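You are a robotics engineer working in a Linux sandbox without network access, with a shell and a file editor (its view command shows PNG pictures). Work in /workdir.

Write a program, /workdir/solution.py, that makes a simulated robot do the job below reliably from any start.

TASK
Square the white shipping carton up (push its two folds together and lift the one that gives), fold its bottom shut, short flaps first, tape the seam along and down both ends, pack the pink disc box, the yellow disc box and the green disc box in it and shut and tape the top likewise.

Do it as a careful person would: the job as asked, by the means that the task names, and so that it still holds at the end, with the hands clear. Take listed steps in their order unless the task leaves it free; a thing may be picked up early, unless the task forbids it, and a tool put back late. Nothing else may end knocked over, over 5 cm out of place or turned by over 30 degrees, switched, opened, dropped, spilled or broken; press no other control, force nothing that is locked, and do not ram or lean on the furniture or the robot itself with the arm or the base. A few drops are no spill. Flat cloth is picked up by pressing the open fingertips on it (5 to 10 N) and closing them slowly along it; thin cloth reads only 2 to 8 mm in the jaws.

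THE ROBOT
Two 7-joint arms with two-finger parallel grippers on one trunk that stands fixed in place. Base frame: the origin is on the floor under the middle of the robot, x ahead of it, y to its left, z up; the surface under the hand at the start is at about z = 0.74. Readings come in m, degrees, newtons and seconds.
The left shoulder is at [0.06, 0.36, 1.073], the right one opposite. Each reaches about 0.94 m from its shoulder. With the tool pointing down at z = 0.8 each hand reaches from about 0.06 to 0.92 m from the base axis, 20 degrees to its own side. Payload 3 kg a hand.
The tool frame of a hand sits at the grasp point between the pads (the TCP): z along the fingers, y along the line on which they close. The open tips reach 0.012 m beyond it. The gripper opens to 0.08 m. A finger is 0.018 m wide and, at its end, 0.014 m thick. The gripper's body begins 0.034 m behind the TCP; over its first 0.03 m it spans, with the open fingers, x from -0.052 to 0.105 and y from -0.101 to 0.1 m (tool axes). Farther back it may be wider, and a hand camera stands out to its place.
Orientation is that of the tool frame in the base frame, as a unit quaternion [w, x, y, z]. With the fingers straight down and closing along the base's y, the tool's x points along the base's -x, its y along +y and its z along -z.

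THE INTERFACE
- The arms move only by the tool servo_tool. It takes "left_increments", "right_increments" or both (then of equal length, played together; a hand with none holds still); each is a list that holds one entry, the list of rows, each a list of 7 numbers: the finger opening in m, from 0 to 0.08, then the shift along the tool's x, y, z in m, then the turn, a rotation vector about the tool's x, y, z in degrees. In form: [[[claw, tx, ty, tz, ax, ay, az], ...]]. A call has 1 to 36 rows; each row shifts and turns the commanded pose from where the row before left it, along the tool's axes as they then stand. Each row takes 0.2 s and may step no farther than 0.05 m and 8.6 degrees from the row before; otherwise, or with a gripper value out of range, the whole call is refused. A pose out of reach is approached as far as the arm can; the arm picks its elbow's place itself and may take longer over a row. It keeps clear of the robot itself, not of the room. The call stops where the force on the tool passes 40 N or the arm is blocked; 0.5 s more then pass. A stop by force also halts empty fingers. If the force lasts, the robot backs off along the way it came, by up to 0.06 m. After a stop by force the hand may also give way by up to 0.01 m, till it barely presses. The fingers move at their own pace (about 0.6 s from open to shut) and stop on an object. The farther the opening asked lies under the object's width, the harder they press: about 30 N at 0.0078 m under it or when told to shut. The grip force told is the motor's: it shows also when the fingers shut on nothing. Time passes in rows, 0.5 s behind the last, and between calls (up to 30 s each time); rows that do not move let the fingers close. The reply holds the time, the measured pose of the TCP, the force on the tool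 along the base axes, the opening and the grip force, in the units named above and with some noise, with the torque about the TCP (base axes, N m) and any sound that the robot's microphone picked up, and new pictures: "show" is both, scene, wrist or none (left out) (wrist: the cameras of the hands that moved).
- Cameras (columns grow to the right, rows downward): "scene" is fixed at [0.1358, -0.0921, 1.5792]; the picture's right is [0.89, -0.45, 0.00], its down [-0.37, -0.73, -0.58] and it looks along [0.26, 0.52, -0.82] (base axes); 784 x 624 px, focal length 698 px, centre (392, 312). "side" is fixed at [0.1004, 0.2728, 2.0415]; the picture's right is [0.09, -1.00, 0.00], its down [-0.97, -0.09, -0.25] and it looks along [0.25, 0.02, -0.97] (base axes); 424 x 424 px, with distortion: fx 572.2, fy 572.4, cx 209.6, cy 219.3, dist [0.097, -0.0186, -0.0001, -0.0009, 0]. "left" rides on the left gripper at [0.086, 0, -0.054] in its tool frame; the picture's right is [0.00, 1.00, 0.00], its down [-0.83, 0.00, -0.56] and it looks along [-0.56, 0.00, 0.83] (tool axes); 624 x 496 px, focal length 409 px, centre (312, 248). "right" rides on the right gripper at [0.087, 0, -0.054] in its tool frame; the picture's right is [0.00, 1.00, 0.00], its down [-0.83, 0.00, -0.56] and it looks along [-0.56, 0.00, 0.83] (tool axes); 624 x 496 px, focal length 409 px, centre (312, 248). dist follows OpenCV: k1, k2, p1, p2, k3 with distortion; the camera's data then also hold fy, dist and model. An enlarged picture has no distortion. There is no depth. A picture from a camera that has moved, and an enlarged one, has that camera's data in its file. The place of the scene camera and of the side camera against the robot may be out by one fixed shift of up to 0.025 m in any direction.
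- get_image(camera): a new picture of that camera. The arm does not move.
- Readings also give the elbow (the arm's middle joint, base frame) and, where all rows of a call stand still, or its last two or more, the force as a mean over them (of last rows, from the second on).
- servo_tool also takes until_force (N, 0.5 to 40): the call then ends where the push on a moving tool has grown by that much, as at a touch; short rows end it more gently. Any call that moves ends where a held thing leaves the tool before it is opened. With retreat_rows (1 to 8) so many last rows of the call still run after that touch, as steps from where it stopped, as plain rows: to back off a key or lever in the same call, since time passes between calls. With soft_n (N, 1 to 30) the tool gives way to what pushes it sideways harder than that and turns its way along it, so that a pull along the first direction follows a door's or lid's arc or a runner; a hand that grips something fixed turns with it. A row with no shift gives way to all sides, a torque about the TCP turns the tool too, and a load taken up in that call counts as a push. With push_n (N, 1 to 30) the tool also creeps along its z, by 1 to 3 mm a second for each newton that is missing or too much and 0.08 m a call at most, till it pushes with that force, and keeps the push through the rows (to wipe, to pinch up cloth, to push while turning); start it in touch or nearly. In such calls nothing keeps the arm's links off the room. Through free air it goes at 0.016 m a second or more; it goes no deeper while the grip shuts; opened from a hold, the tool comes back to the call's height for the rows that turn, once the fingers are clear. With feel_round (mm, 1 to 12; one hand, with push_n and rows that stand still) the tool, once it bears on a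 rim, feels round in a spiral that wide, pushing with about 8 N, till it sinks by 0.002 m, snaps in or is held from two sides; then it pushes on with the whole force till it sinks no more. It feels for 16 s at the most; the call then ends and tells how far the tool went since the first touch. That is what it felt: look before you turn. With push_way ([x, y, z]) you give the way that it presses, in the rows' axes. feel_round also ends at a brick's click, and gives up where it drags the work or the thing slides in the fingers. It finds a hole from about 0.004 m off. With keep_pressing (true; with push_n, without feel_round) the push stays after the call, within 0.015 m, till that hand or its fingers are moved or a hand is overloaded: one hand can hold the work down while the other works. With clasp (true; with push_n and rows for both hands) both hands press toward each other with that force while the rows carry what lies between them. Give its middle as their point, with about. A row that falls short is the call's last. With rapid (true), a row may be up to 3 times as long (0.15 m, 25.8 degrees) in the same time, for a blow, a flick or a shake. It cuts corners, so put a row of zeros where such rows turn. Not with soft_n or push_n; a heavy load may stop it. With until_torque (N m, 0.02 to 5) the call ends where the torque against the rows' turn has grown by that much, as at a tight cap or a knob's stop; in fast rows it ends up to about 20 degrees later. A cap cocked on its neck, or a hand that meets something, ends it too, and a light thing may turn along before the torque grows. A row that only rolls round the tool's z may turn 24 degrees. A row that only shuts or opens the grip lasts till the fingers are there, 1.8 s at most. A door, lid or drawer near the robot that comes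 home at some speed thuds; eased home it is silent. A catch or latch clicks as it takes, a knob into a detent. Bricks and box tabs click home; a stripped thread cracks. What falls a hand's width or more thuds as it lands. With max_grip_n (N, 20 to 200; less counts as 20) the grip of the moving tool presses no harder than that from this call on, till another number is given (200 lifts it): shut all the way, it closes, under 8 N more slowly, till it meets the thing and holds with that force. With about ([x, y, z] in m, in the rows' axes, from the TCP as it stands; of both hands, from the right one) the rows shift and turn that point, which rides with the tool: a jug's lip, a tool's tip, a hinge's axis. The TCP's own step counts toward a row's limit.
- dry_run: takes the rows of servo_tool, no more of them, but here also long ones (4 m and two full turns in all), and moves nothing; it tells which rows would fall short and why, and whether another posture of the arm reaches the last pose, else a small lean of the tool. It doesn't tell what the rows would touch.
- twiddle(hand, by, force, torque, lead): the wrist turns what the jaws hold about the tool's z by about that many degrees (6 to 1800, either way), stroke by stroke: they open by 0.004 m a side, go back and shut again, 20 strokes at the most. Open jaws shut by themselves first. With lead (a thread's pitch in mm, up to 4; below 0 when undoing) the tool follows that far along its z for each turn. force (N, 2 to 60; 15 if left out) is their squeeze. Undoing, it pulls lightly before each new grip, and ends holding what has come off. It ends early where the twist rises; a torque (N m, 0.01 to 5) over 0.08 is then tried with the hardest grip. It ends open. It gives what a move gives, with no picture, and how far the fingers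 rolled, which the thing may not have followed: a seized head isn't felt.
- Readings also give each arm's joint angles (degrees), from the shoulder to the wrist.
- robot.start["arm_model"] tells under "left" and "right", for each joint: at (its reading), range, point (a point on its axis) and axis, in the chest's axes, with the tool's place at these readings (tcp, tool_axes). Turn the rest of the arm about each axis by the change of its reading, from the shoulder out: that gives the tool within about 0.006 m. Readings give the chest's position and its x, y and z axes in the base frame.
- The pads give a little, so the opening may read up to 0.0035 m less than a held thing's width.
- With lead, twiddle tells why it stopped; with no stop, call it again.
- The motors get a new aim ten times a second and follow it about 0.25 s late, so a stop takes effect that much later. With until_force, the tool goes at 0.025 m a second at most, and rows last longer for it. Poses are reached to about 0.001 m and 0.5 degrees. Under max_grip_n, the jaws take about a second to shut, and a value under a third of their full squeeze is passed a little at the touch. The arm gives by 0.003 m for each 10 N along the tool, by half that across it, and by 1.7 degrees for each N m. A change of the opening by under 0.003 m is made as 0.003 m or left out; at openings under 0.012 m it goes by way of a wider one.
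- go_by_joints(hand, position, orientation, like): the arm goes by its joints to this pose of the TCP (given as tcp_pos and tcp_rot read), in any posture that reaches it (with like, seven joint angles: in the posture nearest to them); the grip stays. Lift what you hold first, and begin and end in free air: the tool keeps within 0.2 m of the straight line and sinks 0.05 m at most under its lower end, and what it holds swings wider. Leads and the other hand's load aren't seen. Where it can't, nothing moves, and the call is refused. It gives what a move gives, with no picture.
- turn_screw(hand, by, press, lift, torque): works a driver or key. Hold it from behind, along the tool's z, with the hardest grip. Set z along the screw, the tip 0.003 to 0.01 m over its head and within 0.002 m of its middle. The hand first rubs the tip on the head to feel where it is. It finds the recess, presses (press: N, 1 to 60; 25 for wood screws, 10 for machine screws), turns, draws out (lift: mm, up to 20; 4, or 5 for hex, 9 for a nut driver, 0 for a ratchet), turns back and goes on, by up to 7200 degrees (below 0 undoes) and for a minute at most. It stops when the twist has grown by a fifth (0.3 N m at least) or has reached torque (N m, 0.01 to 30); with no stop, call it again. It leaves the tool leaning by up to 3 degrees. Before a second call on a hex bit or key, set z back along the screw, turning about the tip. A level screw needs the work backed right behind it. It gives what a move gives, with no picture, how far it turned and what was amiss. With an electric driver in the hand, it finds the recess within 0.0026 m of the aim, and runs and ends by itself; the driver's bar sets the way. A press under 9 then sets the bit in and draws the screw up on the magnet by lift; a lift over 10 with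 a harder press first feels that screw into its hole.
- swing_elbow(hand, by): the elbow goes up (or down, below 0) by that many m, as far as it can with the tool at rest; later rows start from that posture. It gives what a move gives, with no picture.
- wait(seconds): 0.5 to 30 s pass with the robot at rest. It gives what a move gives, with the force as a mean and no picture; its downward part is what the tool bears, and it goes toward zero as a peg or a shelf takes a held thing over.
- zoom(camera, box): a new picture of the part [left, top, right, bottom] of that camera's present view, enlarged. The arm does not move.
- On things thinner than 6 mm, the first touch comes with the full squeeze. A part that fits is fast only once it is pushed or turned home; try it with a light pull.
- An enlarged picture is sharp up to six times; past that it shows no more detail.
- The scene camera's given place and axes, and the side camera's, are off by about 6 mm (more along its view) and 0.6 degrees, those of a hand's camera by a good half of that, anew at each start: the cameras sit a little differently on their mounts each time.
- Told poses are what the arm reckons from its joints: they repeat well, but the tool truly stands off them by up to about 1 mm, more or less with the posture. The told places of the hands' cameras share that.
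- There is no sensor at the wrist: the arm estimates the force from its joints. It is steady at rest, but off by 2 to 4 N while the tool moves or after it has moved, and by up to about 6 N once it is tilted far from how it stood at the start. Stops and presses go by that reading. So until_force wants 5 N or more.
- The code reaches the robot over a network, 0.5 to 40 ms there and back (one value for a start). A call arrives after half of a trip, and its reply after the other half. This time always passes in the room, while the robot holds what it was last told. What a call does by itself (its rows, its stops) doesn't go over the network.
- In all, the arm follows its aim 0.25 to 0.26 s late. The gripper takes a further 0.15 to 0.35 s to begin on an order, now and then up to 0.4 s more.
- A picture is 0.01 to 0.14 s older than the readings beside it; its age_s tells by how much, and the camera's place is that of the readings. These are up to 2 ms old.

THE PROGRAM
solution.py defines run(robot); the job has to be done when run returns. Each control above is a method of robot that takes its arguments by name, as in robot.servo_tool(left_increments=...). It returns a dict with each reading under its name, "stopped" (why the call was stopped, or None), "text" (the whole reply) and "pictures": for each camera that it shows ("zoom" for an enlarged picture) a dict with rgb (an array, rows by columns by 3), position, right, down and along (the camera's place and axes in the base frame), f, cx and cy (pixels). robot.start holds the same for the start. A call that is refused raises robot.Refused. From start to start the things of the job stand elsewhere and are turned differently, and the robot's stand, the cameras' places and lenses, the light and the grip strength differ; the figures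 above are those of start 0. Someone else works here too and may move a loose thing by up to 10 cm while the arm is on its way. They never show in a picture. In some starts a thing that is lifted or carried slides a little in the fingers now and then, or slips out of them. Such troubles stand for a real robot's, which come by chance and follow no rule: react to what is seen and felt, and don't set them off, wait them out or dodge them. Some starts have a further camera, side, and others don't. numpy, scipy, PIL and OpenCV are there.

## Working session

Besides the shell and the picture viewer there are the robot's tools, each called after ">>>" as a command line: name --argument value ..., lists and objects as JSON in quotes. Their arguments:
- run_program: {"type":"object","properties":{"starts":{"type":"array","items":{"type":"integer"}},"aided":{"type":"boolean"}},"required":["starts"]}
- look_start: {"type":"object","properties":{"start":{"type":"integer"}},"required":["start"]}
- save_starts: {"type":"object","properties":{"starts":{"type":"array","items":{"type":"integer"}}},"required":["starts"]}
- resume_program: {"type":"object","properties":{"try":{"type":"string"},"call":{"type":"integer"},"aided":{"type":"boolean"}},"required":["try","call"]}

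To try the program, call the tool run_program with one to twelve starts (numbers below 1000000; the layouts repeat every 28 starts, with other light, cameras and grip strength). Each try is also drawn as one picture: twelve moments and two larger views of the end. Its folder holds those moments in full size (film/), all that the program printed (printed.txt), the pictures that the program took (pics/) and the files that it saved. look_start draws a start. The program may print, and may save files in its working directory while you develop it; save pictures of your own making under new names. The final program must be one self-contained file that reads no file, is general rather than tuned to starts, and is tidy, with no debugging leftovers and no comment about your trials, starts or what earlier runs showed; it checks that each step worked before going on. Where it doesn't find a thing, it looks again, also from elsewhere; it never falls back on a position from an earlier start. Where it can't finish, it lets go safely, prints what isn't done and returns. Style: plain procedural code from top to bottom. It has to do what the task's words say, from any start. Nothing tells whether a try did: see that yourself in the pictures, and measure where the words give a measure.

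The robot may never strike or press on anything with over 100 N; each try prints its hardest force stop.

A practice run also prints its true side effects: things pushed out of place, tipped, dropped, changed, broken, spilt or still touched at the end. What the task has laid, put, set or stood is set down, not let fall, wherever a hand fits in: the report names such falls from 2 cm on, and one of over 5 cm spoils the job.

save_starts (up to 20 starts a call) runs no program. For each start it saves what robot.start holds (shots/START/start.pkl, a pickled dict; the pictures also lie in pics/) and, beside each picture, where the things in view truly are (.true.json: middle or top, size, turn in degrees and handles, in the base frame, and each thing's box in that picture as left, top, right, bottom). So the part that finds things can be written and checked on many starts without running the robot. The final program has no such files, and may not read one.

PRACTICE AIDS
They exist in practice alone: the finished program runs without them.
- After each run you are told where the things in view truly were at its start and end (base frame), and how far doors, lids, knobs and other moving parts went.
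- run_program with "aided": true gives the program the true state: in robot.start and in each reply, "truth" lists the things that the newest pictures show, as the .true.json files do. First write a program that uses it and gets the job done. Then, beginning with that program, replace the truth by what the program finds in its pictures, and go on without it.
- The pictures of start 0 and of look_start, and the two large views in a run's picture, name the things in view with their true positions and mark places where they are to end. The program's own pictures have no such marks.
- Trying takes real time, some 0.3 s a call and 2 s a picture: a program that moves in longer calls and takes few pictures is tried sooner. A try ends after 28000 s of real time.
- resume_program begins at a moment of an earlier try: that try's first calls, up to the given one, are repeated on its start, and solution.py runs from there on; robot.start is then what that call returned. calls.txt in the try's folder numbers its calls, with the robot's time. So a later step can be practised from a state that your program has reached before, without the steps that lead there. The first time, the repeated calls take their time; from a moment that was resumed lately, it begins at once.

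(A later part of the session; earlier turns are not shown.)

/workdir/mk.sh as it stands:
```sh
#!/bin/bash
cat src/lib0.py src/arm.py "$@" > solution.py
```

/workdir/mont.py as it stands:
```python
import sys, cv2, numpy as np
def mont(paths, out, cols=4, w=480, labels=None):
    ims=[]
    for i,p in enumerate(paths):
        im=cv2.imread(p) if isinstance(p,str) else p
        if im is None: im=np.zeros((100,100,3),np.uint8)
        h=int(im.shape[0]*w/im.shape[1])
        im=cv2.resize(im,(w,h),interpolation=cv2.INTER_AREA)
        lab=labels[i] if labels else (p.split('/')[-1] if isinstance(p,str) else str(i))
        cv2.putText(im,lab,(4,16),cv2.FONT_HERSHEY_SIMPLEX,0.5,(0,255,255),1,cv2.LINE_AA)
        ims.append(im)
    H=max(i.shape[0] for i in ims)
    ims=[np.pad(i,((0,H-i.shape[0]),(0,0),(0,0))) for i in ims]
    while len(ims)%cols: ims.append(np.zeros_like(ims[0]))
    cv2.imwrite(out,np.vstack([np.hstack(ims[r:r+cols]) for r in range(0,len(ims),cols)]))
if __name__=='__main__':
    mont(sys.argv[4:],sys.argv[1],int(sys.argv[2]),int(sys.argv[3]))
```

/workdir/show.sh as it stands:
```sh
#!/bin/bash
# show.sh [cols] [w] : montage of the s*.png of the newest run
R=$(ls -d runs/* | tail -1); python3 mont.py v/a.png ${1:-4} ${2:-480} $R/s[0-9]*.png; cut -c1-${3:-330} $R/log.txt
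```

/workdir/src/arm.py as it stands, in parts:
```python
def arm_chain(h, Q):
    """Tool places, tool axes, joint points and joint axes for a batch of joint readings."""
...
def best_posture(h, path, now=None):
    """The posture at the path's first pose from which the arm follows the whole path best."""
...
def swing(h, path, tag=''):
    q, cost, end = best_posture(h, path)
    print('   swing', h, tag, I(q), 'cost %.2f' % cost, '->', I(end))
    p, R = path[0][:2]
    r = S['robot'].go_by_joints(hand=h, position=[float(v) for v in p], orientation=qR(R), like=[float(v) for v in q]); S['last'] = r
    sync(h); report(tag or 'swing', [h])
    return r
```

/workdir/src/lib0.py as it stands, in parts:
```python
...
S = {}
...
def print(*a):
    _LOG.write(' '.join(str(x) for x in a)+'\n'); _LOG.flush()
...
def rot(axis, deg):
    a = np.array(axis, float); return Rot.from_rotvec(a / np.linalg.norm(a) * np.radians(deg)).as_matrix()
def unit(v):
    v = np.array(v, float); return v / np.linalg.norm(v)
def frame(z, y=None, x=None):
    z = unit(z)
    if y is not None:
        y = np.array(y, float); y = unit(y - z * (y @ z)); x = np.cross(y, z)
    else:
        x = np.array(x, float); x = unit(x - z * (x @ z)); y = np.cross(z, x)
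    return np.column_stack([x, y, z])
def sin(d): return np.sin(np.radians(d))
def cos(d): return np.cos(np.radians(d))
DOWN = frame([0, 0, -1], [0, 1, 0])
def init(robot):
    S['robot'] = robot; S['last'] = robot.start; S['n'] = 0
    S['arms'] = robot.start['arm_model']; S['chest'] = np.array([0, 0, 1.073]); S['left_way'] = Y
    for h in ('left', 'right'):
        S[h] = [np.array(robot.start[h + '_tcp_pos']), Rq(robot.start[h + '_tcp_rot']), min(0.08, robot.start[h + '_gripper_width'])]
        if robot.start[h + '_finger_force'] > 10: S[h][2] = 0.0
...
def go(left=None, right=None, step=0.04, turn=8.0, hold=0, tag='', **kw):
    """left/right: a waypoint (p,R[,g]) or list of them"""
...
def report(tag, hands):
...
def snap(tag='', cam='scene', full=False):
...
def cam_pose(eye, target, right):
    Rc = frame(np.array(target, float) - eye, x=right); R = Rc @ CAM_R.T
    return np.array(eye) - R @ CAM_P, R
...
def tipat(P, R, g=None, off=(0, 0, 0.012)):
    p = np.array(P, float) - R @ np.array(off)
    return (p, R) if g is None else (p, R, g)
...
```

View /workdir/runs/021_start22/film.png

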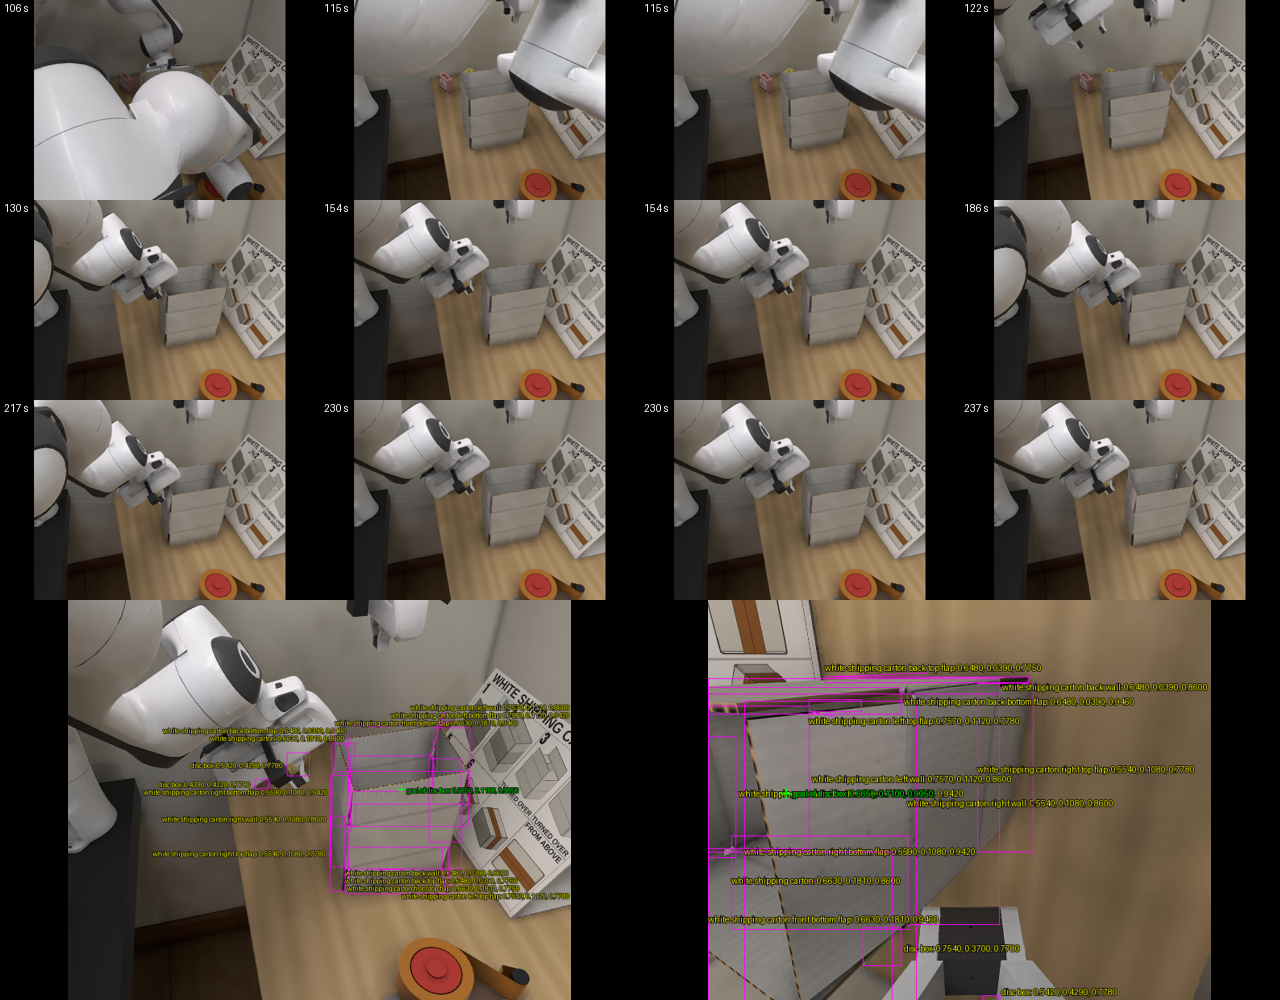

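```bash
cd /workdir; cat off.py; cat > t1.py <<'EOF'
from off import *
np.set_printoptions(precision=3,suppress=True)
for k in ('at','range','point','axis','tcp','tool_axes'): print(k,S['arms']['left'][k])
import builtins
for q in ([37,7,-21,95,3,78,-165],[14,11,-27,136,95,92,-55],[-10,-33.6,-2.4,147.9,-1.5,65.7,-11.3]):
    p,R,pts,ax=arm_chain('left',np.array([q],float)); builtins.print(p,'\n',pts[0])
for k in ('at','range','point','axis','tcp','tool_axes'): builtins.print(k,S['arms']['left'][k])
EOF
python3 t1.py
```

```text
import pickle,time
_p=print
exec((open('/workdir/src/lib0.py').read()+open('/workdir/src/arm.py').read()).replace("open('log.txt','w')","open('/dev/null','w')")); print=_p
class Fake: start=pickle.load(open('/workdir/shots/22/start.pkl','rb'))
init(Fake)
def plan(h,path,now=None,tag=''):
    t=time.time(); q,c,e=best_posture(h,path,now)
    print(tag,h,None if q is None else (I(q),'cost %.2f'%c,I(e),'elbow',I(100*arm_chain(h,q[None])[2][0,3]),I(100*arm_chain(h,e[None])[2][0,3])))
    return e
at [4.15, -50.89, -11.08, 162.27, -9.16, 68.45, 0.77]
range [[-164.0, 164.0], [-99.0, 99.0], [-164.0, 164.0], [6.0, 174.0], [-164.0, 164.0], [-33.0, 179.0], [-209.0, 119.0]]
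point [[0.06, 0.36, 0.0], [0.06, 0.36, 0.0], [-0.1845, 0.3777, 0.1994], [-0.1325, 0.3898, 0.2622], [0.2546, 0.3994, 0.1962], [0.2546, 0.3994, 0.1962], [0.3424, 0.3985, 0.089]]
axis [[0.0, 0.0, -1.0], [0.0723, 0.9974, 0.0], [0.7739, -0.0561, -0.6309], [-0.0499, 0.9876, -0.1491], [-0.9294, 0.0087, 0.369], [0.0089, 1.0, -0.0011], [0.0018, 0.0011, 1.0]]
tcp [0.3422, 0.3984, -0.011]
tool_axes [[-1.0, -0.0045, 0.0018], [-0.0045, 1.0, -0.0011], [-0.0018, -0.0011, -1.0]]
[[0.633 0.179 1.175]] 
 [[0.06  0.36  1.073]
 [0.06  0.36  1.073]
 [0.091 0.337 1.387]
 [0.17  0.314 1.377]
 [0.547 0.205 1.381]
 [0.547 0.205 1.381]
 [0.632 0.18  1.275]]
[[0.573 0.264 1.024]] 
 [[0.06  0.36  1.073]
 [0.06  0.36  1.073]
 [0.119 0.345 1.383]
 [0.198 0.364 1.369]
 [0.47  0.449 1.099]
 [0.47  0.449 1.099]
 [0.546 0.36  1.025]]
[[0.417 0.44  1.092]] 
 [[ 0.06   0.36   1.073]
 [ 0.06   0.36   1.073]
 [-0.112  0.33   1.336]
 [-0.045  0.345  1.382]
 [ 0.331  0.423  1.299]
 [ 0.331  0.423  1.299]
 [ 0.417  0.44   1.192]]
at [4.15, -50.89, -11.08, 162.27, -9.16, 68.45, 0.77]
range [[-164.0, 164.0], [-99.0, 99.0], [-164.0, 164.0], [6.0, 174.0], [-164.0, 164.0], [-33.0, 179.0], [-209.0, 119.0]]
point [[0.06, 0.36, 0.0], [0.06, 0.36, 0.0], [-0.1845, 0.3777, 0.1994], [-0.1325, 0.3898, 0.2622], [0.2546, 0.3994, 0.1962], [0.2546, 0.3994, 0.1962], [0.3424, 0.3985, 0.089]]
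axis [[0.0, 0.0, -1.0], [0.0723, 0.9974, 0.0], [0.7739, -0.0561, -0.6309], [-0.0499, 0.9876, -0.1491], [-0.9294, 0.0087, 0.369], [0.0089, 1.0, -0.0011], [0.0018, 0.0011, 1.0]]
tcp [0.3422, 0.3984, -0.011]
tool_axes [[-1.0, -0.0045, 0.0018], [-0.0045, 1.0, -0.0011], [-0.0018, -0.0011, -1.0]]
```

```bash
cd /workdir; ls runs/021_start22/film runs/021_start22/pics | head -40; cat runs/021_start22/printed.txt | head; sed -n 46,60p runs/021_start22/calls.txt | cut -c1-250; python3 -c "
import pickle
s=pickle.load(open('shots/22/start.pkl','rb'))
for k,p in s['pictures'].items(): print(k,p['position'],p['along'],p['f'],p['rgb'].shape)
"; python3 mont.py v/a.png 2 700 shots/22/pics/*scene.png shots/22/pics/*side.png runs/021_start22/s03*.png runs/021_start22/film/03*
```

```text
runs/021_start22/film:
00_106s.png
01_115s.png
02_115s.png
03_122s.png
04_130s.png
05_154s.png
06_154s.png
07_186s.png
08_217s.png
09_230s.png
10_230s.png
11_237s.png

runs/021_start22/pics:
068_side.json
068_side.png
073_side.json
073_side.png
075_side.json
075_side.png
078_side.json
078_side.png
080_side.json
080_side.png
082_side.json
082_side.png
085_side.json
085_side.png
092_side.json
092_side.png
101_side.json
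101_side.png
103_side.json
103_side.png
105_side.json
105_side.png
46 108.2 s servo_tool
47 109.3 s servo_tool
48 115.2 s go_by_joints
49 118.8 s go_by_joints
50 118.8 s get_image
51 122.1 s servo_tool
52 124.2 s servo_tool
53 126.2 s servo_tool
54 126.2 s get_image
55 128.3 s servo_tool
56 128.3 s get_image
57 130.0 s servo_tool
58 130.1 s get_image
59 131.8 s servo_tool
60 131.8 s get_image
scene [ 0.3697 -0.4524  1.4224] [ 0.1973  0.7383 -0.6449] 719.4 (624, 784, 3)
right [0.399  0.0023 1.1347] [ 5.613e-01  6.000e-04 -8.276e-01] 408.6 (496, 624, 3)
left [0.2563 0.3974 1.116 ] [ 0.5603  0.0028 -0.8283] 408.6 (496, 624, 3)
side [ 0.9538 -0.4676  1.7886] [-0.3028  0.5655 -0.7672] 572.2 (424, 424, 3)
```

View /workdir/v/a.png

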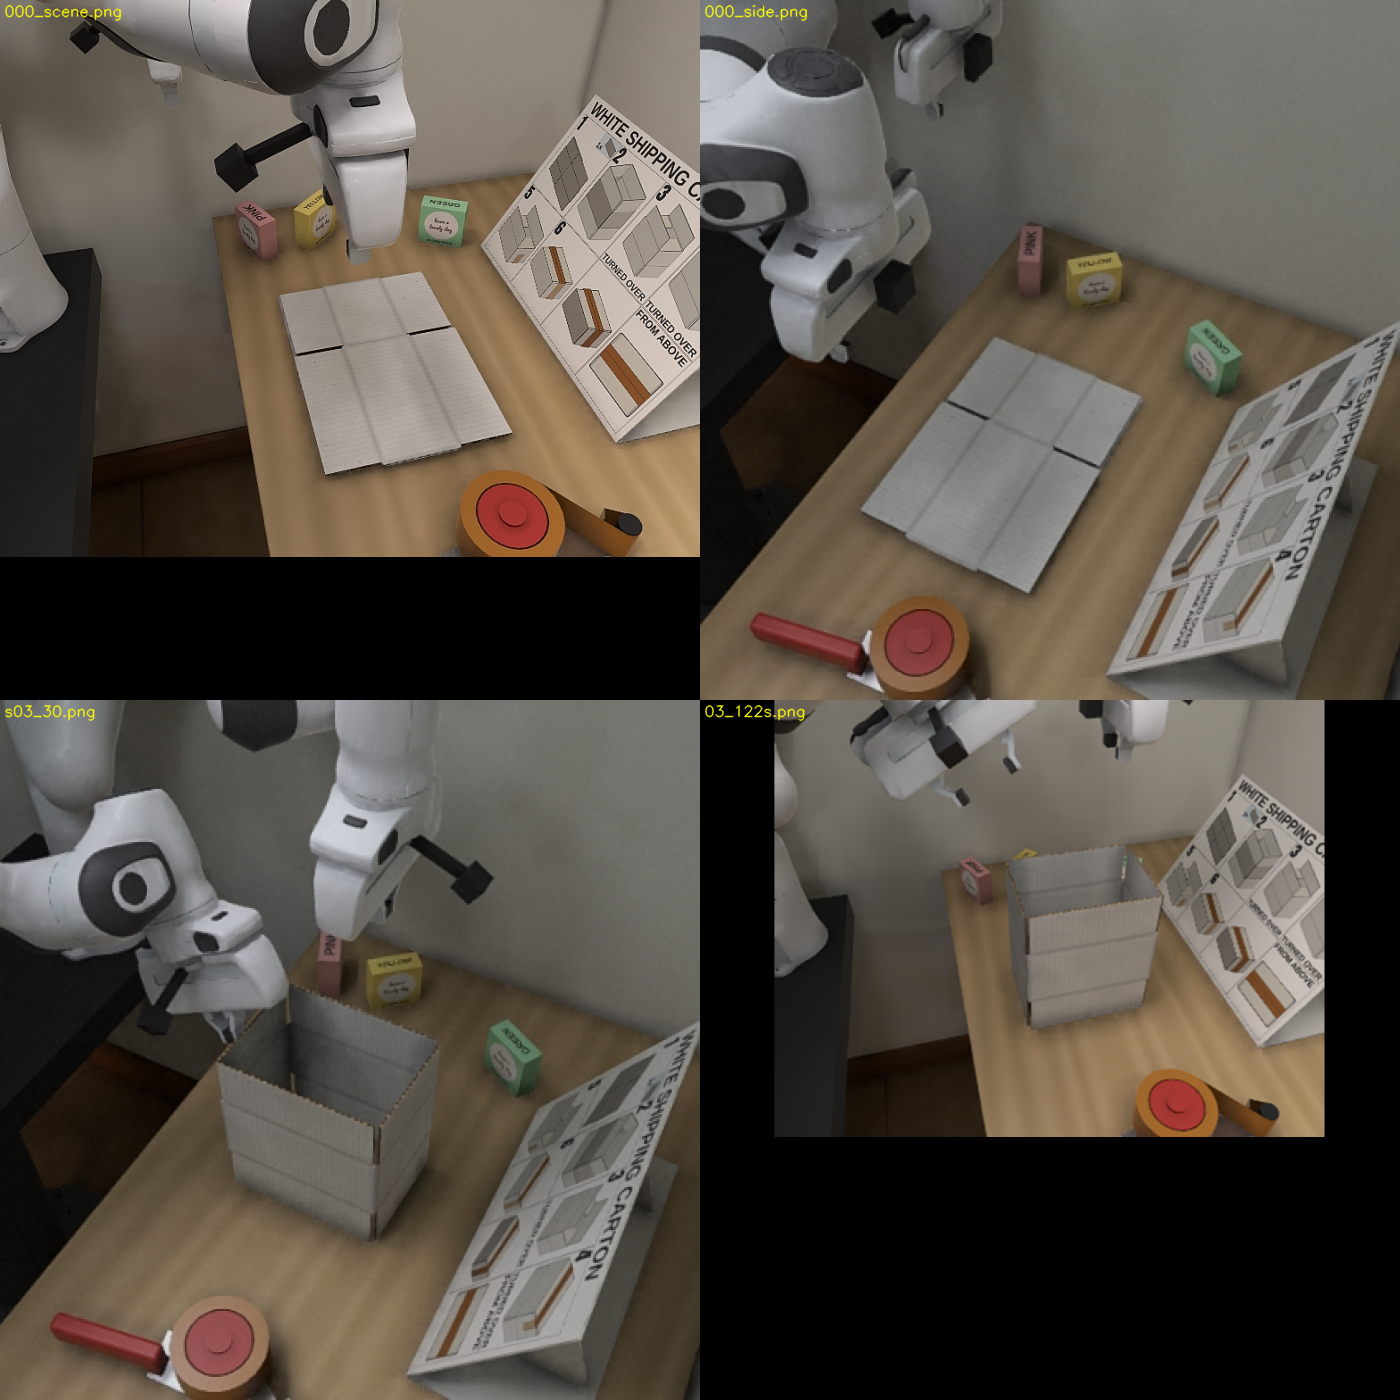

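```bash
cd /workdir; cat > src/e7.py <<'EOF'
def run(robot):
    init(robot); S['joints']=1
    eye=np.array([0.45,-0.25,1.15])
    for k,t in enumerate(([0.4,0.5,1.4],[0.9,0.3,1.4],[0.0,0.5,1.4])):
        d=unit(np.array(t)-eye); p,R=cam_pose(eye,t,np.cross(d,Z))
        q,c,e=best_posture('right',[(p,R)])
        print(c)
        try:
            swing('right',[(p,R)]); snap('l%d'%k,'right')
        except Exception as e: print(str(e)[:200])
EOF
./mk.sh src/e7.py
```

```text
(no output)
```

>>> run_program --starts '[22]'

```text
start 22: the program ran to its end; ended at 0 s after 3 calls; force stops 0; side effects: none; picture: runs/022_start22/film.png
truly, at the start (base frame, m): white shipping carton middle [0.57, 0.19, 0.741], turned -90.0 degrees; disc box middle [0.439, 0.422, 0.778], turned 115.0 degrees; white shipping carton inside top [0.525, 0.19, 0.813], turned -90.0 degrees; disc box middle [0.542, 0.429, 0.778], turned 42.0 degrees; disc box middle [0.754, 0.37, 0.778], turned 150.0 degrees; white shipping carton back bottom flap middle [0.485, 0.05, 0.75], turned to 0.0 degrees (shut 90.0, open 0.0); white shipping carton right bottom flap middle [0.488, 0.02, 0.744], turned to -0.0 degrees (shut 90.0, open 0.0); white shipping carton back wall middle [0.57, 0.05, 0.75], turned to 178.0 degrees (shut 90.0, open 0.0); white shipping carton right wall middle [0.57, 0.02, 0.744], turned to 2.0 degrees (shut 90.0, open 0.0); white shipping carton back top flap middle [0.655, 0.05, 0.75], turned to 0.0 degrees (shut 90.0, open 0.0); white shipping carton right top flap middle [0.652, 0.02, 0.744], turned to -0.0 degrees (shut 90.0, open 0.0); red tape gun middle [0.589, -0.186, 0.769], turned 10.0 degrees; white shipping carton front bottom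 flap middle [0.485, 0.19, 0.741], turned to 0.0 degrees (shut 90.0, open 0.0); white shipping carton left bottom flap middle [0.488, 0.22, 0.747], turned to 0.0 degrees (shut 90.0, open 0.0); white shipping carton left wall middle [0.57, 0.22, 0.747], turned to 2.0 degrees (shut 90.0, open 0.0); white shipping carton front top flap middle [0.655, 0.19, 0.741], turned to 0.0 degrees (shut 90.0, open 0.0)
truly, at the end (base frame, m): white shipping carton middle [0.57, 0.19, 0.741], turned -90.0 degrees; disc box middle [0.439, 0.422, 0.778], turned 115.0 degrees; white shipping carton inside top [0.525, 0.19, 0.813], turned -90.0 degrees; disc box middle [0.542, 0.429, 0.778], turned 42.0 degrees; disc box middle [0.754, 0.37, 0.778], turned 150.0 degrees; white shipping carton back bottom flap middle [0.485, 0.05, 0.75], turned to 0.0 degrees (shut 90.0, open 0.0); white shipping carton right bottom flap middle [0.488, 0.02, 0.744], turned to -0.0 degrees (shut 90.0, open 0.0); white shipping carton back wall middle [0.57, 0.05, 0.75], turned to 178.0 degrees (shut 90.0, open 0.0); white shipping carton right wall middle [0.57, 0.02, 0.744], turned to 2.0 degrees (shut 90.0, open 0.0); white shipping carton back top flap middle [0.655, 0.05, 0.75], turned to 0.0 degrees (shut 90.0, open 0.0); white shipping carton right top flap middle [0.652, 0.02, 0.744], turned to -0.0 degrees (shut 90.0, open 0.0); red tape gun middle [0.589, -0.186, 0.769], turned 10.0 degrees; white shipping carton front bottom flap middle [0.485, 0.19, 0.741], turned to 0.0 degrees (shut 90.0, open 0.0); white shipping carton left bottom flap middle [0.488, 0.22, 0.747], turned to 0.0 degrees (shut 90.0, open 0.0); white shipping carton left wall middle [0.57, 0.22, 0.747], turned to 2.0 degrees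 (shut 90.0, open 0.0); white shipping carton front top flap middle [0.655, 0.19, 0.741], turned to 0.0 degrees (shut 90.0, open 0.0)
truly, parts that move: white shipping carton back bottom flap turns from 90 (shut) to 0 (open) degrees: 0 at the start, 0 to 0 on the way, 0 at the end; white shipping carton right bottom flap turns from 90 (shut) to 0 (open) degrees: -0 at the start, -0 to -0 on the way, -0 at the end; white shipping carton back wall turns from 90 (shut) to 0 (open) degrees: 178 at the start, 178 to 178 on the way, 178 at the end; white shipping carton right wall turns from 90 (shut) to 0 (open) degrees: 2 at the start, 2 to 2 on the way, 2 at the end; white shipping carton back top flap turns from 90 (shut) to 0 (open) degrees: 0 at the start, 0 to 0 on the way, 0 at the end; white shipping carton right top flap turns from 90 (shut) to 0 (open) degrees: -0 at the start, -0 to -0 on the way, -0 at the end; white shipping carton front bottom flap turns from 90 (shut) to 0 (open) degrees: 0 at the start, 0 to 0 on the way, 0 at the end; white shipping carton left bottom flap turns from 90 (shut) to 0 (open) degrees: 0 at the start, 0 to 0 on the way, 0 at the end
```

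```bash
cd /workdir; ./show.sh 3 520 260
```

```text
0.0
   swing right  -2,14,6,148,111,138,28 cost 0.00 -> -2,14,6,148,111,138,28
it found no way there; nothing moved
0.17377881657323258
   swing right  4,9,6,154,148,130,13 cost 0.17 -> 4,9,6,154,148,130,13
it found no way there; nothing moved
0.0
   swing right  -4,17,5,141,88,145,35 cost 0.00 -> -4,17,5,141,88,145,35
it found no way there; nothing moved[ WARN:0@0.008] global loadsave.cpp:275 findDecoder imread_('runs/022_start22/s[0-9]*.png'): can't open/read file: check file path/integrity
```

```bash
cd /workdir; cat > src/e7.py <<'EOF'
def run(robot):
    init(robot); S['joints']=1
    eye=np.array([0.45,-0.2,1.15])
    go(right=([0.45,-0.2,1.1],frame(-Z,x=-Y)))
    for k,t in enumerate(([0.4,0.5,1.2],[0.4,0.5,1.6],[0.9,0.3,1.4])):
        d=unit(np.array(t)-eye); R=frame(d,x=-Z)
        R=R@rot(Y,20) if 0 else R
        R=frame(d,x=-Z)
        go(right=(eye,R),tag='l'); snap('l%d'%k,'right')
EOF
./mk.sh src/e7.py
```

```text
(no output)
```

>>> run_program --starts '[22]' --aided true

```text
start 22: the program ran to its end; ended at 9 s after 7 calls; force stops 0; side effects: none; picture: runs/023_start22/film.png
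truly, at the start (base frame, m): white shipping carton middle [0.57, 0.19, 0.741], turned -90.0 degrees; disc box middle [0.439, 0.422, 0.778], turned 115.0 degrees; white shipping carton inside top [0.525, 0.19, 0.813], turned -90.0 degrees; disc box middle [0.542, 0.429, 0.778], turned 42.0 degrees; disc box middle [0.754, 0.37, 0.778], turned 150.0 degrees; white shipping carton back bottom flap middle [0.485, 0.05, 0.75], turned to 0.0 degrees (shut 90.0, open 0.0); white shipping carton right bottom flap middle [0.488, 0.02, 0.744], turned to -0.0 degrees (shut 90.0, open 0.0); white shipping carton back wall middle [0.57, 0.05, 0.75], turned to 178.0 degrees (shut 90.0, open 0.0); white shipping carton right wall middle [0.57, 0.02, 0.744], turned to 2.0 degrees (shut 90.0, open 0.0); white shipping carton back top flap middle [0.655, 0.05, 0.75], turned to 0.0 degrees (shut 90.0, open 0.0); white shipping carton right top flap middle [0.652, 0.02, 0.744], turned to -0.0 degrees (shut 90.0, open 0.0); red tape gun middle [0.589, -0.186, 0.769], turned 10.0 degrees; white shipping carton front bottom flap middle [0.485, 0.19, 0.741], turned to 0.0 degrees (shut 90.0, open 0.0); white shipping carton left bottom flap middle [0.488, 0.22, 0.747], turned to 0.0 degrees (shut 90.0, open 0.0); white shipping carton left wall middle [0.57, 0.22, 0.747], turned to 2.0 degrees (shut 90.0, open 0.0); white shipping carton front top flap middle [0.655, 0.19, 0.741], turned to 0.0 degrees (shut 90.0, open 0.0)
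truly, at the end (base frame, m): white shipping carton middle [0.57, 0.19, 0.741], turned -90.0 degrees; disc box middle [0.439, 0.422, 0.778], turned 115.0 degrees; white shipping carton inside top [0.525, 0.19, 0.813], turned -90.0 degrees; disc box middle [0.542, 0.429, 0.778], turned 42.0 degrees; disc box middle [0.754, 0.37, 0.778], turned 150.0 degrees; white shipping carton left bottom flap middle [0.488, 0.22, 0.747], turned to 0.0 degrees (shut 90.0, open 0.0); white shipping carton front bottom flap middle [0.485, 0.19, 0.741], turned to 0.0 degrees (shut 90.0, open 0.0); red tape gun middle [0.589, -0.186, 0.769], turned 10.0 degrees; white shipping carton left wall middle [0.57, 0.22, 0.747], turned to 2.0 degrees (shut 90.0, open 0.0)
truly, parts that move: white shipping carton back bottom flap turns from 90 (shut) to 0 (open) degrees: 0 at the start, 0 to 0 on the way, 0 at the end; white shipping carton right bottom flap turns from 90 (shut) to 0 (open) degrees: -0 at the start, -0 to -0 on the way, -0 at the end; white shipping carton back wall turns from 90 (shut) to 0 (open) degrees: 178 at the start, 178 to 178 on the way, 178 at the end; white shipping carton right wall turns from 90 (shut) to 0 (open) degrees: 2 at the start, 2 to 2 on the way, 2 at the end; white shipping carton back top flap turns from 90 (shut) to 0 (open) degrees: 0 at the start, 0 to 0 on the way, 0 at the end; white shipping carton right top flap turns from 90 (shut) to 0 (open) degrees: -0 at the start, -0 to -0 on the way, -0 at the end; white shipping carton front bottom flap turns from 90 (shut) to 0 (open) degrees: 0 at the start, 0 to 0 on the way, 0 at the end; white shipping carton left bottom flap turns from 90 (shut) to 0 (open) degrees: 0 at the start, 0 to 0 on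 the way, 0 at the end
```

```bash
cd /workdir; ./show.sh 3 520 260
```

```text
[l] t=5.9 | R p=450,-200,1151 e=0,0,1 F=2,-1,-2 q=66,-39,-67,148,66,70,-126 el=6,-55,134
   <l0> lw=2 | C [0.57, 0.19, 0.741] yaw -90.0 tilt 0 [0.74, 0.743]
[l] t=7.2 | R p=450,-200,1150 e=0,0,0 F=2,-2,-1 q=85,-48,-90,149,76,81,-141 el=12,-60,128
   <l1> lw=2 | C [0.57, 0.19, 0.741] yaw -90.0 tilt 0 [0.74, 0.743]
[l] t=9.0 | R p=450,-200,1150 e=0,0,0 F=1,-1,-1 q=58,-51,-55,167,130,51,-178 el=0,-58,131
   <l2> lw=2 | C [0.57, 0.19, 0.741] yaw -90.0 tilt 0 [0.74, 0.743]
```

View /workdir/v/a.png

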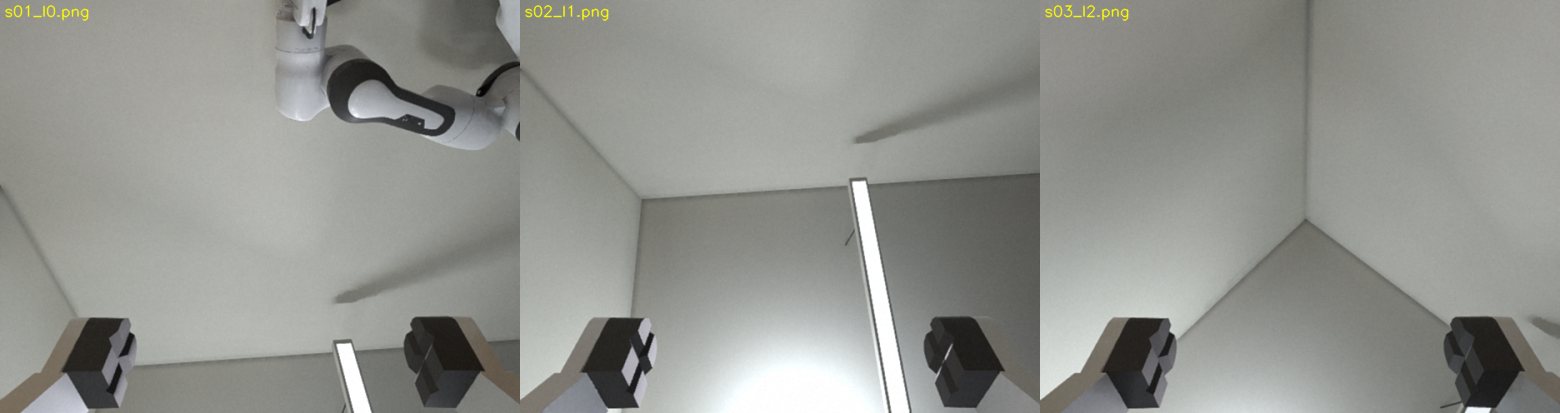

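```bash
cd /workdir; cat > t1.py <<'EOF'
from off import *
np.set_printoptions(precision=3,suppress=True)
for h,q in (('left',[37,7,-21,95,3,78,-165]),('right',[30,3,31,107,-36,71,-14]),('right',[29,28,23,108,-57,52,2])):
    p,R,pts,ax=arm_chain(h,np.array([q],float)); print(h,p,'\n',pts[0][2:])
import json
for n in ('068','073','080'):
    print(open('runs/021_start22/pics/%s_side.json'%n).read()[:100])
EOF
python3 t1.py; python3 mont.py v/a.png 3 560 runs/021_start22/s01*.png runs/021_start22/s02*.png runs/021_start22/s05*.png
```

```text
left [[0.633 0.179 1.175]] 
 [[0.091 0.337 1.387]
 [0.17  0.314 1.377]
 [0.547 0.205 1.381]
 [0.547 0.205 1.381]
 [0.632 0.18  1.275]]
right [[0.431 0.101 1.154]] 
 [[ 0.074 -0.352  1.389]
 [ 0.114 -0.28   1.385]
 [ 0.302  0.062  1.334]
 [ 0.302  0.062  1.334]
 [ 0.381  0.122  1.238]]
right [[0.528 0.09  0.919]] 
 [[ 0.19  -0.288  1.352]
 [ 0.233 -0.227  1.316]
 [ 0.42   0.051  1.112]
 [ 0.42   0.051  1.112]
 [ 0.48   0.113  1.003]]
{"position": [0.9538, -0.4676, 1.7886], "right": [0.8815, 0.4721, 0.0], "down": [0.3622, -0.6763, -0
{"position": [0.9538, -0.4676, 1.7886], "right": [0.8815, 0.4721, 0.0], "down": [0.3622, -0.6763, -0
{"position": [0.9538, -0.4676, 1.7886], "right": [0.8815, 0.4721, 0.0], "down": [0.3622, -0.6763, -0
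```

```bash
cd /workdir; cat > src/e7.py <<'EOF'
def run(robot):
    robot.start['arm_model']=robot.start.get('arm_model') or pickle.load(open('/workdir/shots/22/start.pkl','rb'))['arm_model']
    init(robot); S['joints']=1
    report('now',['left','right'])
    go(right=([0.45,-0.2,1.15],None),tag='r')
    eye=np.array([0.5,-0.2,1.3]); t=np.array([0.3,0.4,1.35]); d=unit(t-eye)
    go(right=cam_pose(eye,t,-np.cross(d,Z)),tag='l'); snap('l','right')
    go(left=(S['left'][0]-0.03*Z,None),tag='down',step=0.01); snap('l','right')
EOF
./mk.sh src/e7.py
```

```text
(no output)
```

>>> resume_program --try "021_start22" --call 49 --aided true

```text
start 22: the program ran to its end; ended at 125 s after 5 calls; force stops 0; side effects: none; picture: runs/024_start22/film.png
truly, at the start (base frame, m): white shipping carton middle [0.57, 0.19, 0.741], turned -90.0 degrees; disc box middle [0.439, 0.422, 0.778], turned 115.0 degrees; white shipping carton inside top [0.525, 0.19, 0.813], turned -90.0 degrees; disc box middle [0.542, 0.429, 0.778], turned 42.0 degrees; disc box middle [0.754, 0.37, 0.778], turned 150.0 degrees; white shipping carton back bottom flap middle [0.485, 0.05, 0.75], turned to 0.0 degrees (shut 90.0, open 0.0); white shipping carton right bottom flap middle [0.488, 0.02, 0.744], turned to -0.0 degrees (shut 90.0, open 0.0); white shipping carton back wall middle [0.57, 0.05, 0.75], turned to 178.0 degrees (shut 90.0, open 0.0); white shipping carton right wall middle [0.57, 0.02, 0.744], turned to 2.0 degrees (shut 90.0, open 0.0); white shipping carton back top flap middle [0.655, 0.05, 0.75], turned to 0.0 degrees (shut 90.0, open 0.0); white shipping carton right top flap middle [0.652, 0.02, 0.744], turned to -0.0 degrees (shut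 90.0, open 0.0); red tape gun middle [0.589, -0.186, 0.769], turned 10.0 degrees; white shipping carton front bottom flap middle [0.485, 0.19, 0.741], turned to 0.0 degrees (shut 90.0, open 0.0); white shipping carton left bottom flap middle [0.488, 0.22, 0.747], turned to 0.0 degrees (shut 90.0, open 0.0); white shipping carton left wall middle [0.57, 0.22, 0.747], turned to 2.0 degrees (shut 90.0, open 0.0); white shipping carton front top flap middle [0.655, 0.19, 0.741], turned to 0.0 degrees (shut 90.0, open 0.0)
truly, at the end (base frame, m): white shipping carton middle [0.569, 0.182, 0.86], turned 180.0 degrees; disc box middle [0.439, 0.422, 0.778], turned 115.0 degrees; white shipping carton inside top [0.569, 0.111, 0.905], turned 180.0 degrees; disc box middle [0.542, 0.429, 0.778], turned 42.0 degrees; disc box middle [0.754, 0.37, 0.778], turned 150.0 degrees; white shipping carton front bottom flap middle [0.569, 0.182, 0.946], turned to 0.0 degrees (shut 90.0, open 0.0); white shipping carton left bottom flap middle [0.671, 0.111, 0.942], turned to 0.0 degrees (shut 90.0, open 0.0); white shipping carton back bottom flap middle [0.569, 0.039, 0.946], turned to 0.0 degrees (shut 90.0, open 0.0); white shipping carton right bottom flap middle [0.468, 0.111, 0.942], turned to 0.4 degrees (shut 90.0, open 0.0); white shipping carton left wall middle [0.671, 0.111, 0.86], turned to 89.9 degrees (shut 90.0, open 0.0); white shipping carton back wall middle [0.569, 0.039, 0.86], turned to 90.1 degrees (shut 90.0, open 0.0); white shipping carton right wall middle [0.468, 0.111, 0.86], turned to 89.9 degrees (shut 90.0, open 0.0); white shipping carton left top flap middle [0.671, 0.111, 0.778], turned to 0.0 degrees (shut 90.0, open 0.0); white shipping carton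 front top flap middle [0.569, 0.182, 0.775], turned to 0.0 degrees (shut 90.0, open 0.0); white shipping carton back top flap middle [0.569, 0.039, 0.775], turned to 0.0 degrees (shut 90.0, open 0.0); white shipping carton right top flap middle [0.468, 0.111, 0.778], turned to 0.1 degrees (shut 90.0, open 0.0)
truly, parts that move: white shipping carton back bottom flap turns from 90 (shut) to 0 (open) degrees: 0 at the start, 0 to 0 on the way, 0 at the end; white shipping carton right bottom flap turns from 90 (shut) to 0 (open) degrees: -0 at the start, -0 to 0.4 on the way, 0.4 at the end; white shipping carton back wall turns from 90 (shut) to 0 (open) degrees: 178 at the start, 90.1 to 178 on the way, 90.1 at the end; white shipping carton right wall turns from 90 (shut) to 0 (open) degrees: 2 at the start, 2 to 89.9 on the way, 89.9 at the end; white shipping carton back top flap turns from 90 (shut) to 0 (open) degrees: 0 at the start, 0 to 0 on the way, 0 at the end; white shipping carton right top flap turns from 90 (shut) to 0 (open) degrees: -0 at the start, -0 to 0.1 on the way, 0.1 at the end; white shipping carton front bottom flap turns from 90 (shut) to 0 (open) degrees: 0 at the start, 0 to 0 on the way, 0 at the end; white shipping carton left bottom flap turns from 90 (shut) to 0 (open) degrees: 0 at the start, 0 to 0 on the way, 0 at the end
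```

```bash
cd /workdir; ./show.sh 2 620 260
```

```text
[now] t=118.8 | L p=634,183,1168 e=0,0,0 F=-1,-1,1 q=34,7,-18,95,2,78,-165 el=17,32,138 | R p=435,100,1156 e=0,0,0 F=1,1,1 q=29,3,32,107,-36,70,-14 el=12,-28,139
[r] t=120.9 | R p=450,-201,1151 e=0,-1,1 F=0,1,2 q=22,-36,7,148,-27,50,-44 el=-6,-40,138
[l] t=123.7 | R p=472,-114,1349 e=1,1,0 F=0,-2,-2 q=61,-22,-42,109,46,86,-90 el=8,-44,139
   <l> lw=90 rw=90 | C [0.569, 0.182, 0.86] yaw 180.0 tilt 90 [0.811, 0.91]
[down] t=124.9 | L p=634,183,1138 e=0,0,1 F=0,0,2 q=33,8,-17,99,2,74,-165 el=17,31,138
   <l> lw=90 rw=90 | C [0.569, 0.182, 0.86] yaw 180.0 tilt 90 [0.811, 0.91]
```

```bash
cd /workdir; cat >> src/lib0.py <<'EOF'
def resume(robot):
    robot.start['arm_model']=robot.start.get('arm_model') or pickle.load(open('/workdir/shots/22/start.pkl','rb'))['arm_model']
    init(robot); S['watch']=('C',)
def wait(s):
    while s>0:
        S['last']=S['robot'].wait(seconds=min(s,30)); s-=30
EOF
cat > src/e6.py <<'EOF'
def run(robot):
    resume(robot); S['joints']=1
    c=np.array([0.5695,0.111,0.91]); c2=np.array([0.57,0.08,0.91])
    go(left=(S['left'][0]+0.1*Z+0.05*Y,None),right=(S['right'][0]+0.1*Z,None))
    def fold(s,phi,r=0.05,dz=0,tau=35,sig=15):
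        d=-s*Y
        R=rot(np.cross(Z,d),-tau)@frame(-Z*cos(sig)-X*sin(sig),x=-X)
        H=c2-0.1015*d-0.0035*Z
        P=H+r*(sin(phi)*d+cos(phi)*Z)+0.010*(sin(phi)*Z-cos(phi)*d)
        return tipat(P+dz*Z,R,0.0,off=(0,0,0.003))
    swing('left',[(np.array([0.5,0.33,1.15]),fold(1,0)[1]),fold(1,-25),fold(1,90)])
    def pin(t,dz=0,g=0.0):
        Q=rot(Z,-90*t); return (c+(c2-c)*t+Q@(-0.0715*Y)+(0.058+dz)*Z,Q@DOWN,g)
    swing('right',[pin(0,0.15),pin(0),pin(.5),pin(1)])
    go(right=[pin(0,0.05,0.04),pin(0,0,0.04)],step=0.02); go(right=pin(0),hold=5,tag='pinch')
    go(right=[pin(t) for t in np.linspace(0,1,16)],hold=2,tag='turned'); snap('turned','side')
    go(right=pin(1,0,0.04),hold=4); go(right=[pin(1,0.08,0.04),fold(-1,-25,dz=0.12)]); snap('let','side')
    def both(l,tag,**k):
        go([fold(1,*a) for a in l],[fold(-1,*a) for a in l],hold=2,tag=tag,**k); snap(tag,'side')
    both([(-25,0.05,0.1),(-25,)],'pre'); S['joints']=0
    both([(a,) for a in range(-20,31,10)],'30'); both([(a,) for a in range(30,61,10)],'60'); both([(a,) for a in range(60,91,10)],'90')
    both([(20,0.06)],'rel'); wait(20); snap('rel20','side')
    both([(a,) for a in range(30,91,10)],'90b'); wait(60); both([(20,0.06)],'relhold')
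    both([(a,) for a in range(30,106,5)],'105'); both([(20,0.06)],'relover')
EOF
./mk.sh src/e6.py
```

```text
(no output)
```

>>> resume_program --try "019_start22" --call 46 --aided true

```text
start 22: the program ran to its end; ended at 229 s after 32 calls; force stops 0; side effects: none; picture: runs/025_start22/film.png
truly, at the start (base frame, m): white shipping carton middle [0.57, 0.19, 0.741], turned -90.0 degrees; disc box middle [0.439, 0.422, 0.778], turned 115.0 degrees; white shipping carton inside top [0.525, 0.19, 0.813], turned -90.0 degrees; disc box middle [0.542, 0.429, 0.778], turned 42.0 degrees; disc box middle [0.754, 0.37, 0.778], turned 150.0 degrees; white shipping carton back bottom flap middle [0.485, 0.05, 0.75], turned to 0.0 degrees (shut 90.0, open 0.0); white shipping carton right bottom flap middle [0.488, 0.02, 0.744], turned to -0.0 degrees (shut 90.0, open 0.0); white shipping carton back wall middle [0.57, 0.05, 0.75], turned to 178.0 degrees (shut 90.0, open 0.0); white shipping carton right wall middle [0.57, 0.02, 0.744], turned to 2.0 degrees (shut 90.0, open 0.0); white shipping carton back top flap middle [0.655, 0.05, 0.75], turned to 0.0 degrees (shut 90.0, open 0.0); white shipping carton right top flap middle [0.652, 0.02, 0.744], turned to -0.0 degrees (shut 90.0, open 0.0); red tape gun middle [0.589, -0.186, 0.769], turned 10.0 degrees; white shipping carton front bottom flap middle [0.485, 0.19, 0.741], turned to 0.0 degrees (shut 90.0, open 0.0); white shipping carton left bottom flap middle [0.488, 0.22, 0.747], turned to 0.0 degrees (shut 90.0, open 0.0); white shipping carton left wall middle [0.57, 0.22, 0.747], turned to 2.0 degrees (shut 90.0, open 0.0); white shipping carton front top flap middle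 [0.655, 0.19, 0.741], turned to 0.0 degrees (shut 90.0, open 0.0)
truly, at the end (base frame, m): white shipping carton middle [0.643, 0.079, 0.86], turned 90.0 degrees; disc box middle [0.439, 0.422, 0.778], turned 115.0 degrees; white shipping carton inside top [0.571, 0.078, 0.905], turned 90.0 degrees; disc box middle [0.542, 0.429, 0.778], turned 42.0 degrees; disc box middle [0.754, 0.37, 0.778], turned 150.0 degrees; white shipping carton right bottom flap middle [0.57, 0.152, 0.925], turned to 60.1 degrees (shut 90.0, open 0.0); white shipping carton left bottom flap middle [0.572, 0.011, 0.923], turned to 62.8 degrees (shut 90.0, open 0.0); white shipping carton left wall middle [0.571, -0.02, 0.86], turned to 87.5 degrees (shut 90.0, open 0.0); white shipping carton right wall middle [0.571, 0.183, 0.86], turned to 87.5 degrees (shut 90.0, open 0.0); white shipping carton back bottom flap middle [0.5, 0.084, 0.946], turned to 1.3 degrees (shut 90.0, open 0.0); white shipping carton front bottom flap middle [0.643, 0.079, 0.946], turned to -1.4 degrees (shut 90.0, open 0.0); white shipping carton back wall middle [0.499, 0.084, 0.86], turned to 92.5 degrees (shut 90.0, open 0.0); white shipping carton left top flap middle [0.571, -0.02, 0.778], turned to 0.0 degrees (shut 90.0, open 0.0); white shipping carton right top flap middle [0.571, 0.183, 0.778], turned to 0.1 degrees (shut 90.0, open 0.0); white shipping carton back top flap middle [0.5, 0.084, 0.775], turned to 0.9 degrees (shut 90.0, open 0.0); white shipping carton front top flap middle [0.642, 0.079, 0.775], turned to 0.7 degrees (shut 90.0, open 0.0)
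truly, parts that move: white shipping carton back bottom flap turns from 90 (shut) to 0 (open) degrees: 0 at the start, -0.2 to 2.2 on the way, 1.3 at the end; white shipping carton right bottom flap turns from 90 (shut) to 0 (open) degrees: -0 at the start, -0 to 107 on the way, 60.1 at the end; white shipping carton back wall turns from 90 (shut) to 0 (open) degrees: 178 at the start, 90.1 to 178 on the way, 92.5 at the end; white shipping carton right wall turns from 90 (shut) to 0 (open) degrees: 2 at the start, 2 to 89.9 on the way, 87.5 at the end; white shipping carton back top flap turns from 90 (shut) to 0 (open) degrees: 0 at the start, -0.4 to 1.8 on the way, 0.9 at the end; white shipping carton right top flap turns from 90 (shut) to 0 (open) degrees: -0 at the start, -0 to 0.1 on the way, 0.1 at the end; white shipping carton front bottom flap turns from 90 (shut) to 0 (open) degrees: 0 at the start, -2.6 to 0 on the way, -1.4 at the end; white shipping carton left bottom flap turns from 90 (shut) to 0 (open) degrees: 0 at the start, 0 to 113.3 on the way, 62.8 at the end
```

```bash
cd /workdir; ./show.sh 4 400 260
```

```text
[] t=109.2 | L p=605,271,1092 e=0,0,0 F=4,-3,-1 q=12,11,-24,118,74,93,50 el=20,37,137 | R p=607,-34,1097 e=0,0,0 F=1,-1,-1 q=-10,12,29,117,84,63,55 el=20,-34,137
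     !! the left wrist leant on something, up to 35 N
     !! stopped in row 3 (left hand): the arm was blocked; the commanded pose is now the measured one
   swing left  -12,-9,2,119,30,94,-19 cost 0.01 -> 1,19,14,119,40,57,-17
[swing] t=110.3 | L p=600,272,1094 e=0,0,0 F=4,-2,-1 q=12,10,-24,118,72,94,46 el=19,37,137
     !! the left wrist leant on something, up to 16 N
     !! stopped (left hand): the arm was blocked; the commanded pose is now the measured one
   swing right  -84,-50,93,87,50,90,11 cost 0.02 -> -70,-66,93,104,68,82,98
[swing] t=113.3 | R p=569,39,1118 e=0,0,0 F=-1,0,1 q=-84,-49,94,87,49,89,11 el=12,-11,128
     !! the left wrist leant on something, up to 5 N
[pinch] t=117.5 | R p=569,40,968 e=0,1,0 F=0,0,1 g=2.5 q=-84,-56,103,99,57,74,6 el=11,-8,124
[turned] t=121.6 | R p=498,80,969 e=0,0,1 F=0,-1,1 g=2.5 q=-70,-65,93,104,66,81,98 el=4,-6,120
   <turned> rw=89 lw=89 | C [0.642, 0.078, 0.861] yaw 90.0 tilt 90 [0.811, 0.911]
   <let> lw=88 rw=88 | C [0.642, 0.078, 0.86] yaw 90.0 tilt 90 [0.811, 0.91]
[pre] t=131.2 | L p=570,213,950 e=-1,-1,0 F=2,-1,0 g=0.0 q=19,14,-15,120,42,68,-24 el=21,33,136 | R p=572,-53,949 e=1,0,-1 F=0,-2,-1 g=0.0 q=-101,-41,112,111,76,85,-24 el=18,-15,129
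   <pre> lw=88 rw=88 | C [0.642, 0.078, 0.86] yaw 90.0 tilt 90 [0.811, 0.91]
[30] t=133.3 | L p=571,167,957 e=0,0,0 F=2,3,0 g=0.0 | R p=571,-7,957 e=1,0,0 F=0,-6,-1 g=0.0
   <30> lbf=36 rbf=39 lw=87 rw=87 | C [0.642, 0.078, 0.861] yaw 90.0 tilt 90 [0.811, 0.911]
[60] t=135.1 | L p=570,146,944 e=-1,1,1 F=4,4,2 g=0.0 | R p=572,14,944 e=1,-1,1 F=0,-6,1 g=0.0
   <60> lbf=59 rbf=67 lw=88 rw=88 | C [0.642, 0.083, 0.86] yaw 90.0 tilt 90 [0.811, 0.91]
[90] t=136.8 | L p=572,138,923 e=1,5,4 F=1,12,6 g=0.0 | R p=574,22,922 e=3,-5,3 F=0,-13,4 g=0.0
   <90> lbf=98 rbf=94 lw=88 ftf=2 | C [0.644, 0.084, 0.86] yaw 90.0 tilt 90 [0.811, 0.91]
[rel] t=138.2 | L p=570,171,969 e=-1,-1,0 F=3,-1,-1 g=0.0 | R p=571,-11,969 e=1,1,0 F=0,-2,-1 g=0.0
   <rel> rbf=48 lbf=50 lw=88 rw=88 btf=2 | C [0.642, 0.084, 0.86] yaw 90.0 tilt 90 [0.811, 0.91]
   <rel20> rbf=48 lbf=50 lw=88 rw=88 btf=2 | C [0.642, 0.084, 0.86] yaw 90.0 tilt 90 [0.811, 0.91]
[90b] t=161.0 | L p=572,138,921 e=1,4,2 F=4,11,2 g=0.0 | R p=574,22,921 e=3,-5,2 F=-1,-14,4 g=0.0
   <90b> lbf=99 rbf=97 lw=88 fbf=-2 | C [0.644, 0.079, 0.86] yaw 90.0 tilt 90 [0.811, 0.91]
[relhold] t=223.4 | L p=570,172,969 e=-1,0,1 F=3,-2,-2 g=0.0 | R p=572,-12,969 e=1,0,0 F=-1,-2,0 g=0.0
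   <relhold> rbf=58 lbf=59 lw=88 rw=88 | C [0.643, 0.079, 0.86] yaw 90.0 tilt 90 [0.811, 0.91]
[105] t=227.5 | L p=572,138,913 e=2,6,8 F=0,15,17 g=0.0 | R p=575,22,910 e=4,-5,4 F=1,-15,7 g=0.0
   <105> lbf=113 rbf=107 lw=88 bbf=2 fbf=-3 ftf=2 | C [0.645, 0.079, 0.86] yaw 90.0 tilt 90 [0.811, 0.91]
[relover] t=228.9 | L p=570,171,969 e=-1,-1,1 F=1,-1,-1 g=0.0 | R p=571,-11,968 e=1,1,-1 F=-1,-2,-1 g=0.0
   <relover> rbf=60 lbf=63 lw=88 rw=88 | C [0.643, 0.079, 0.86] yaw 90.0 tilt 90 [0.811, 0.91]
```

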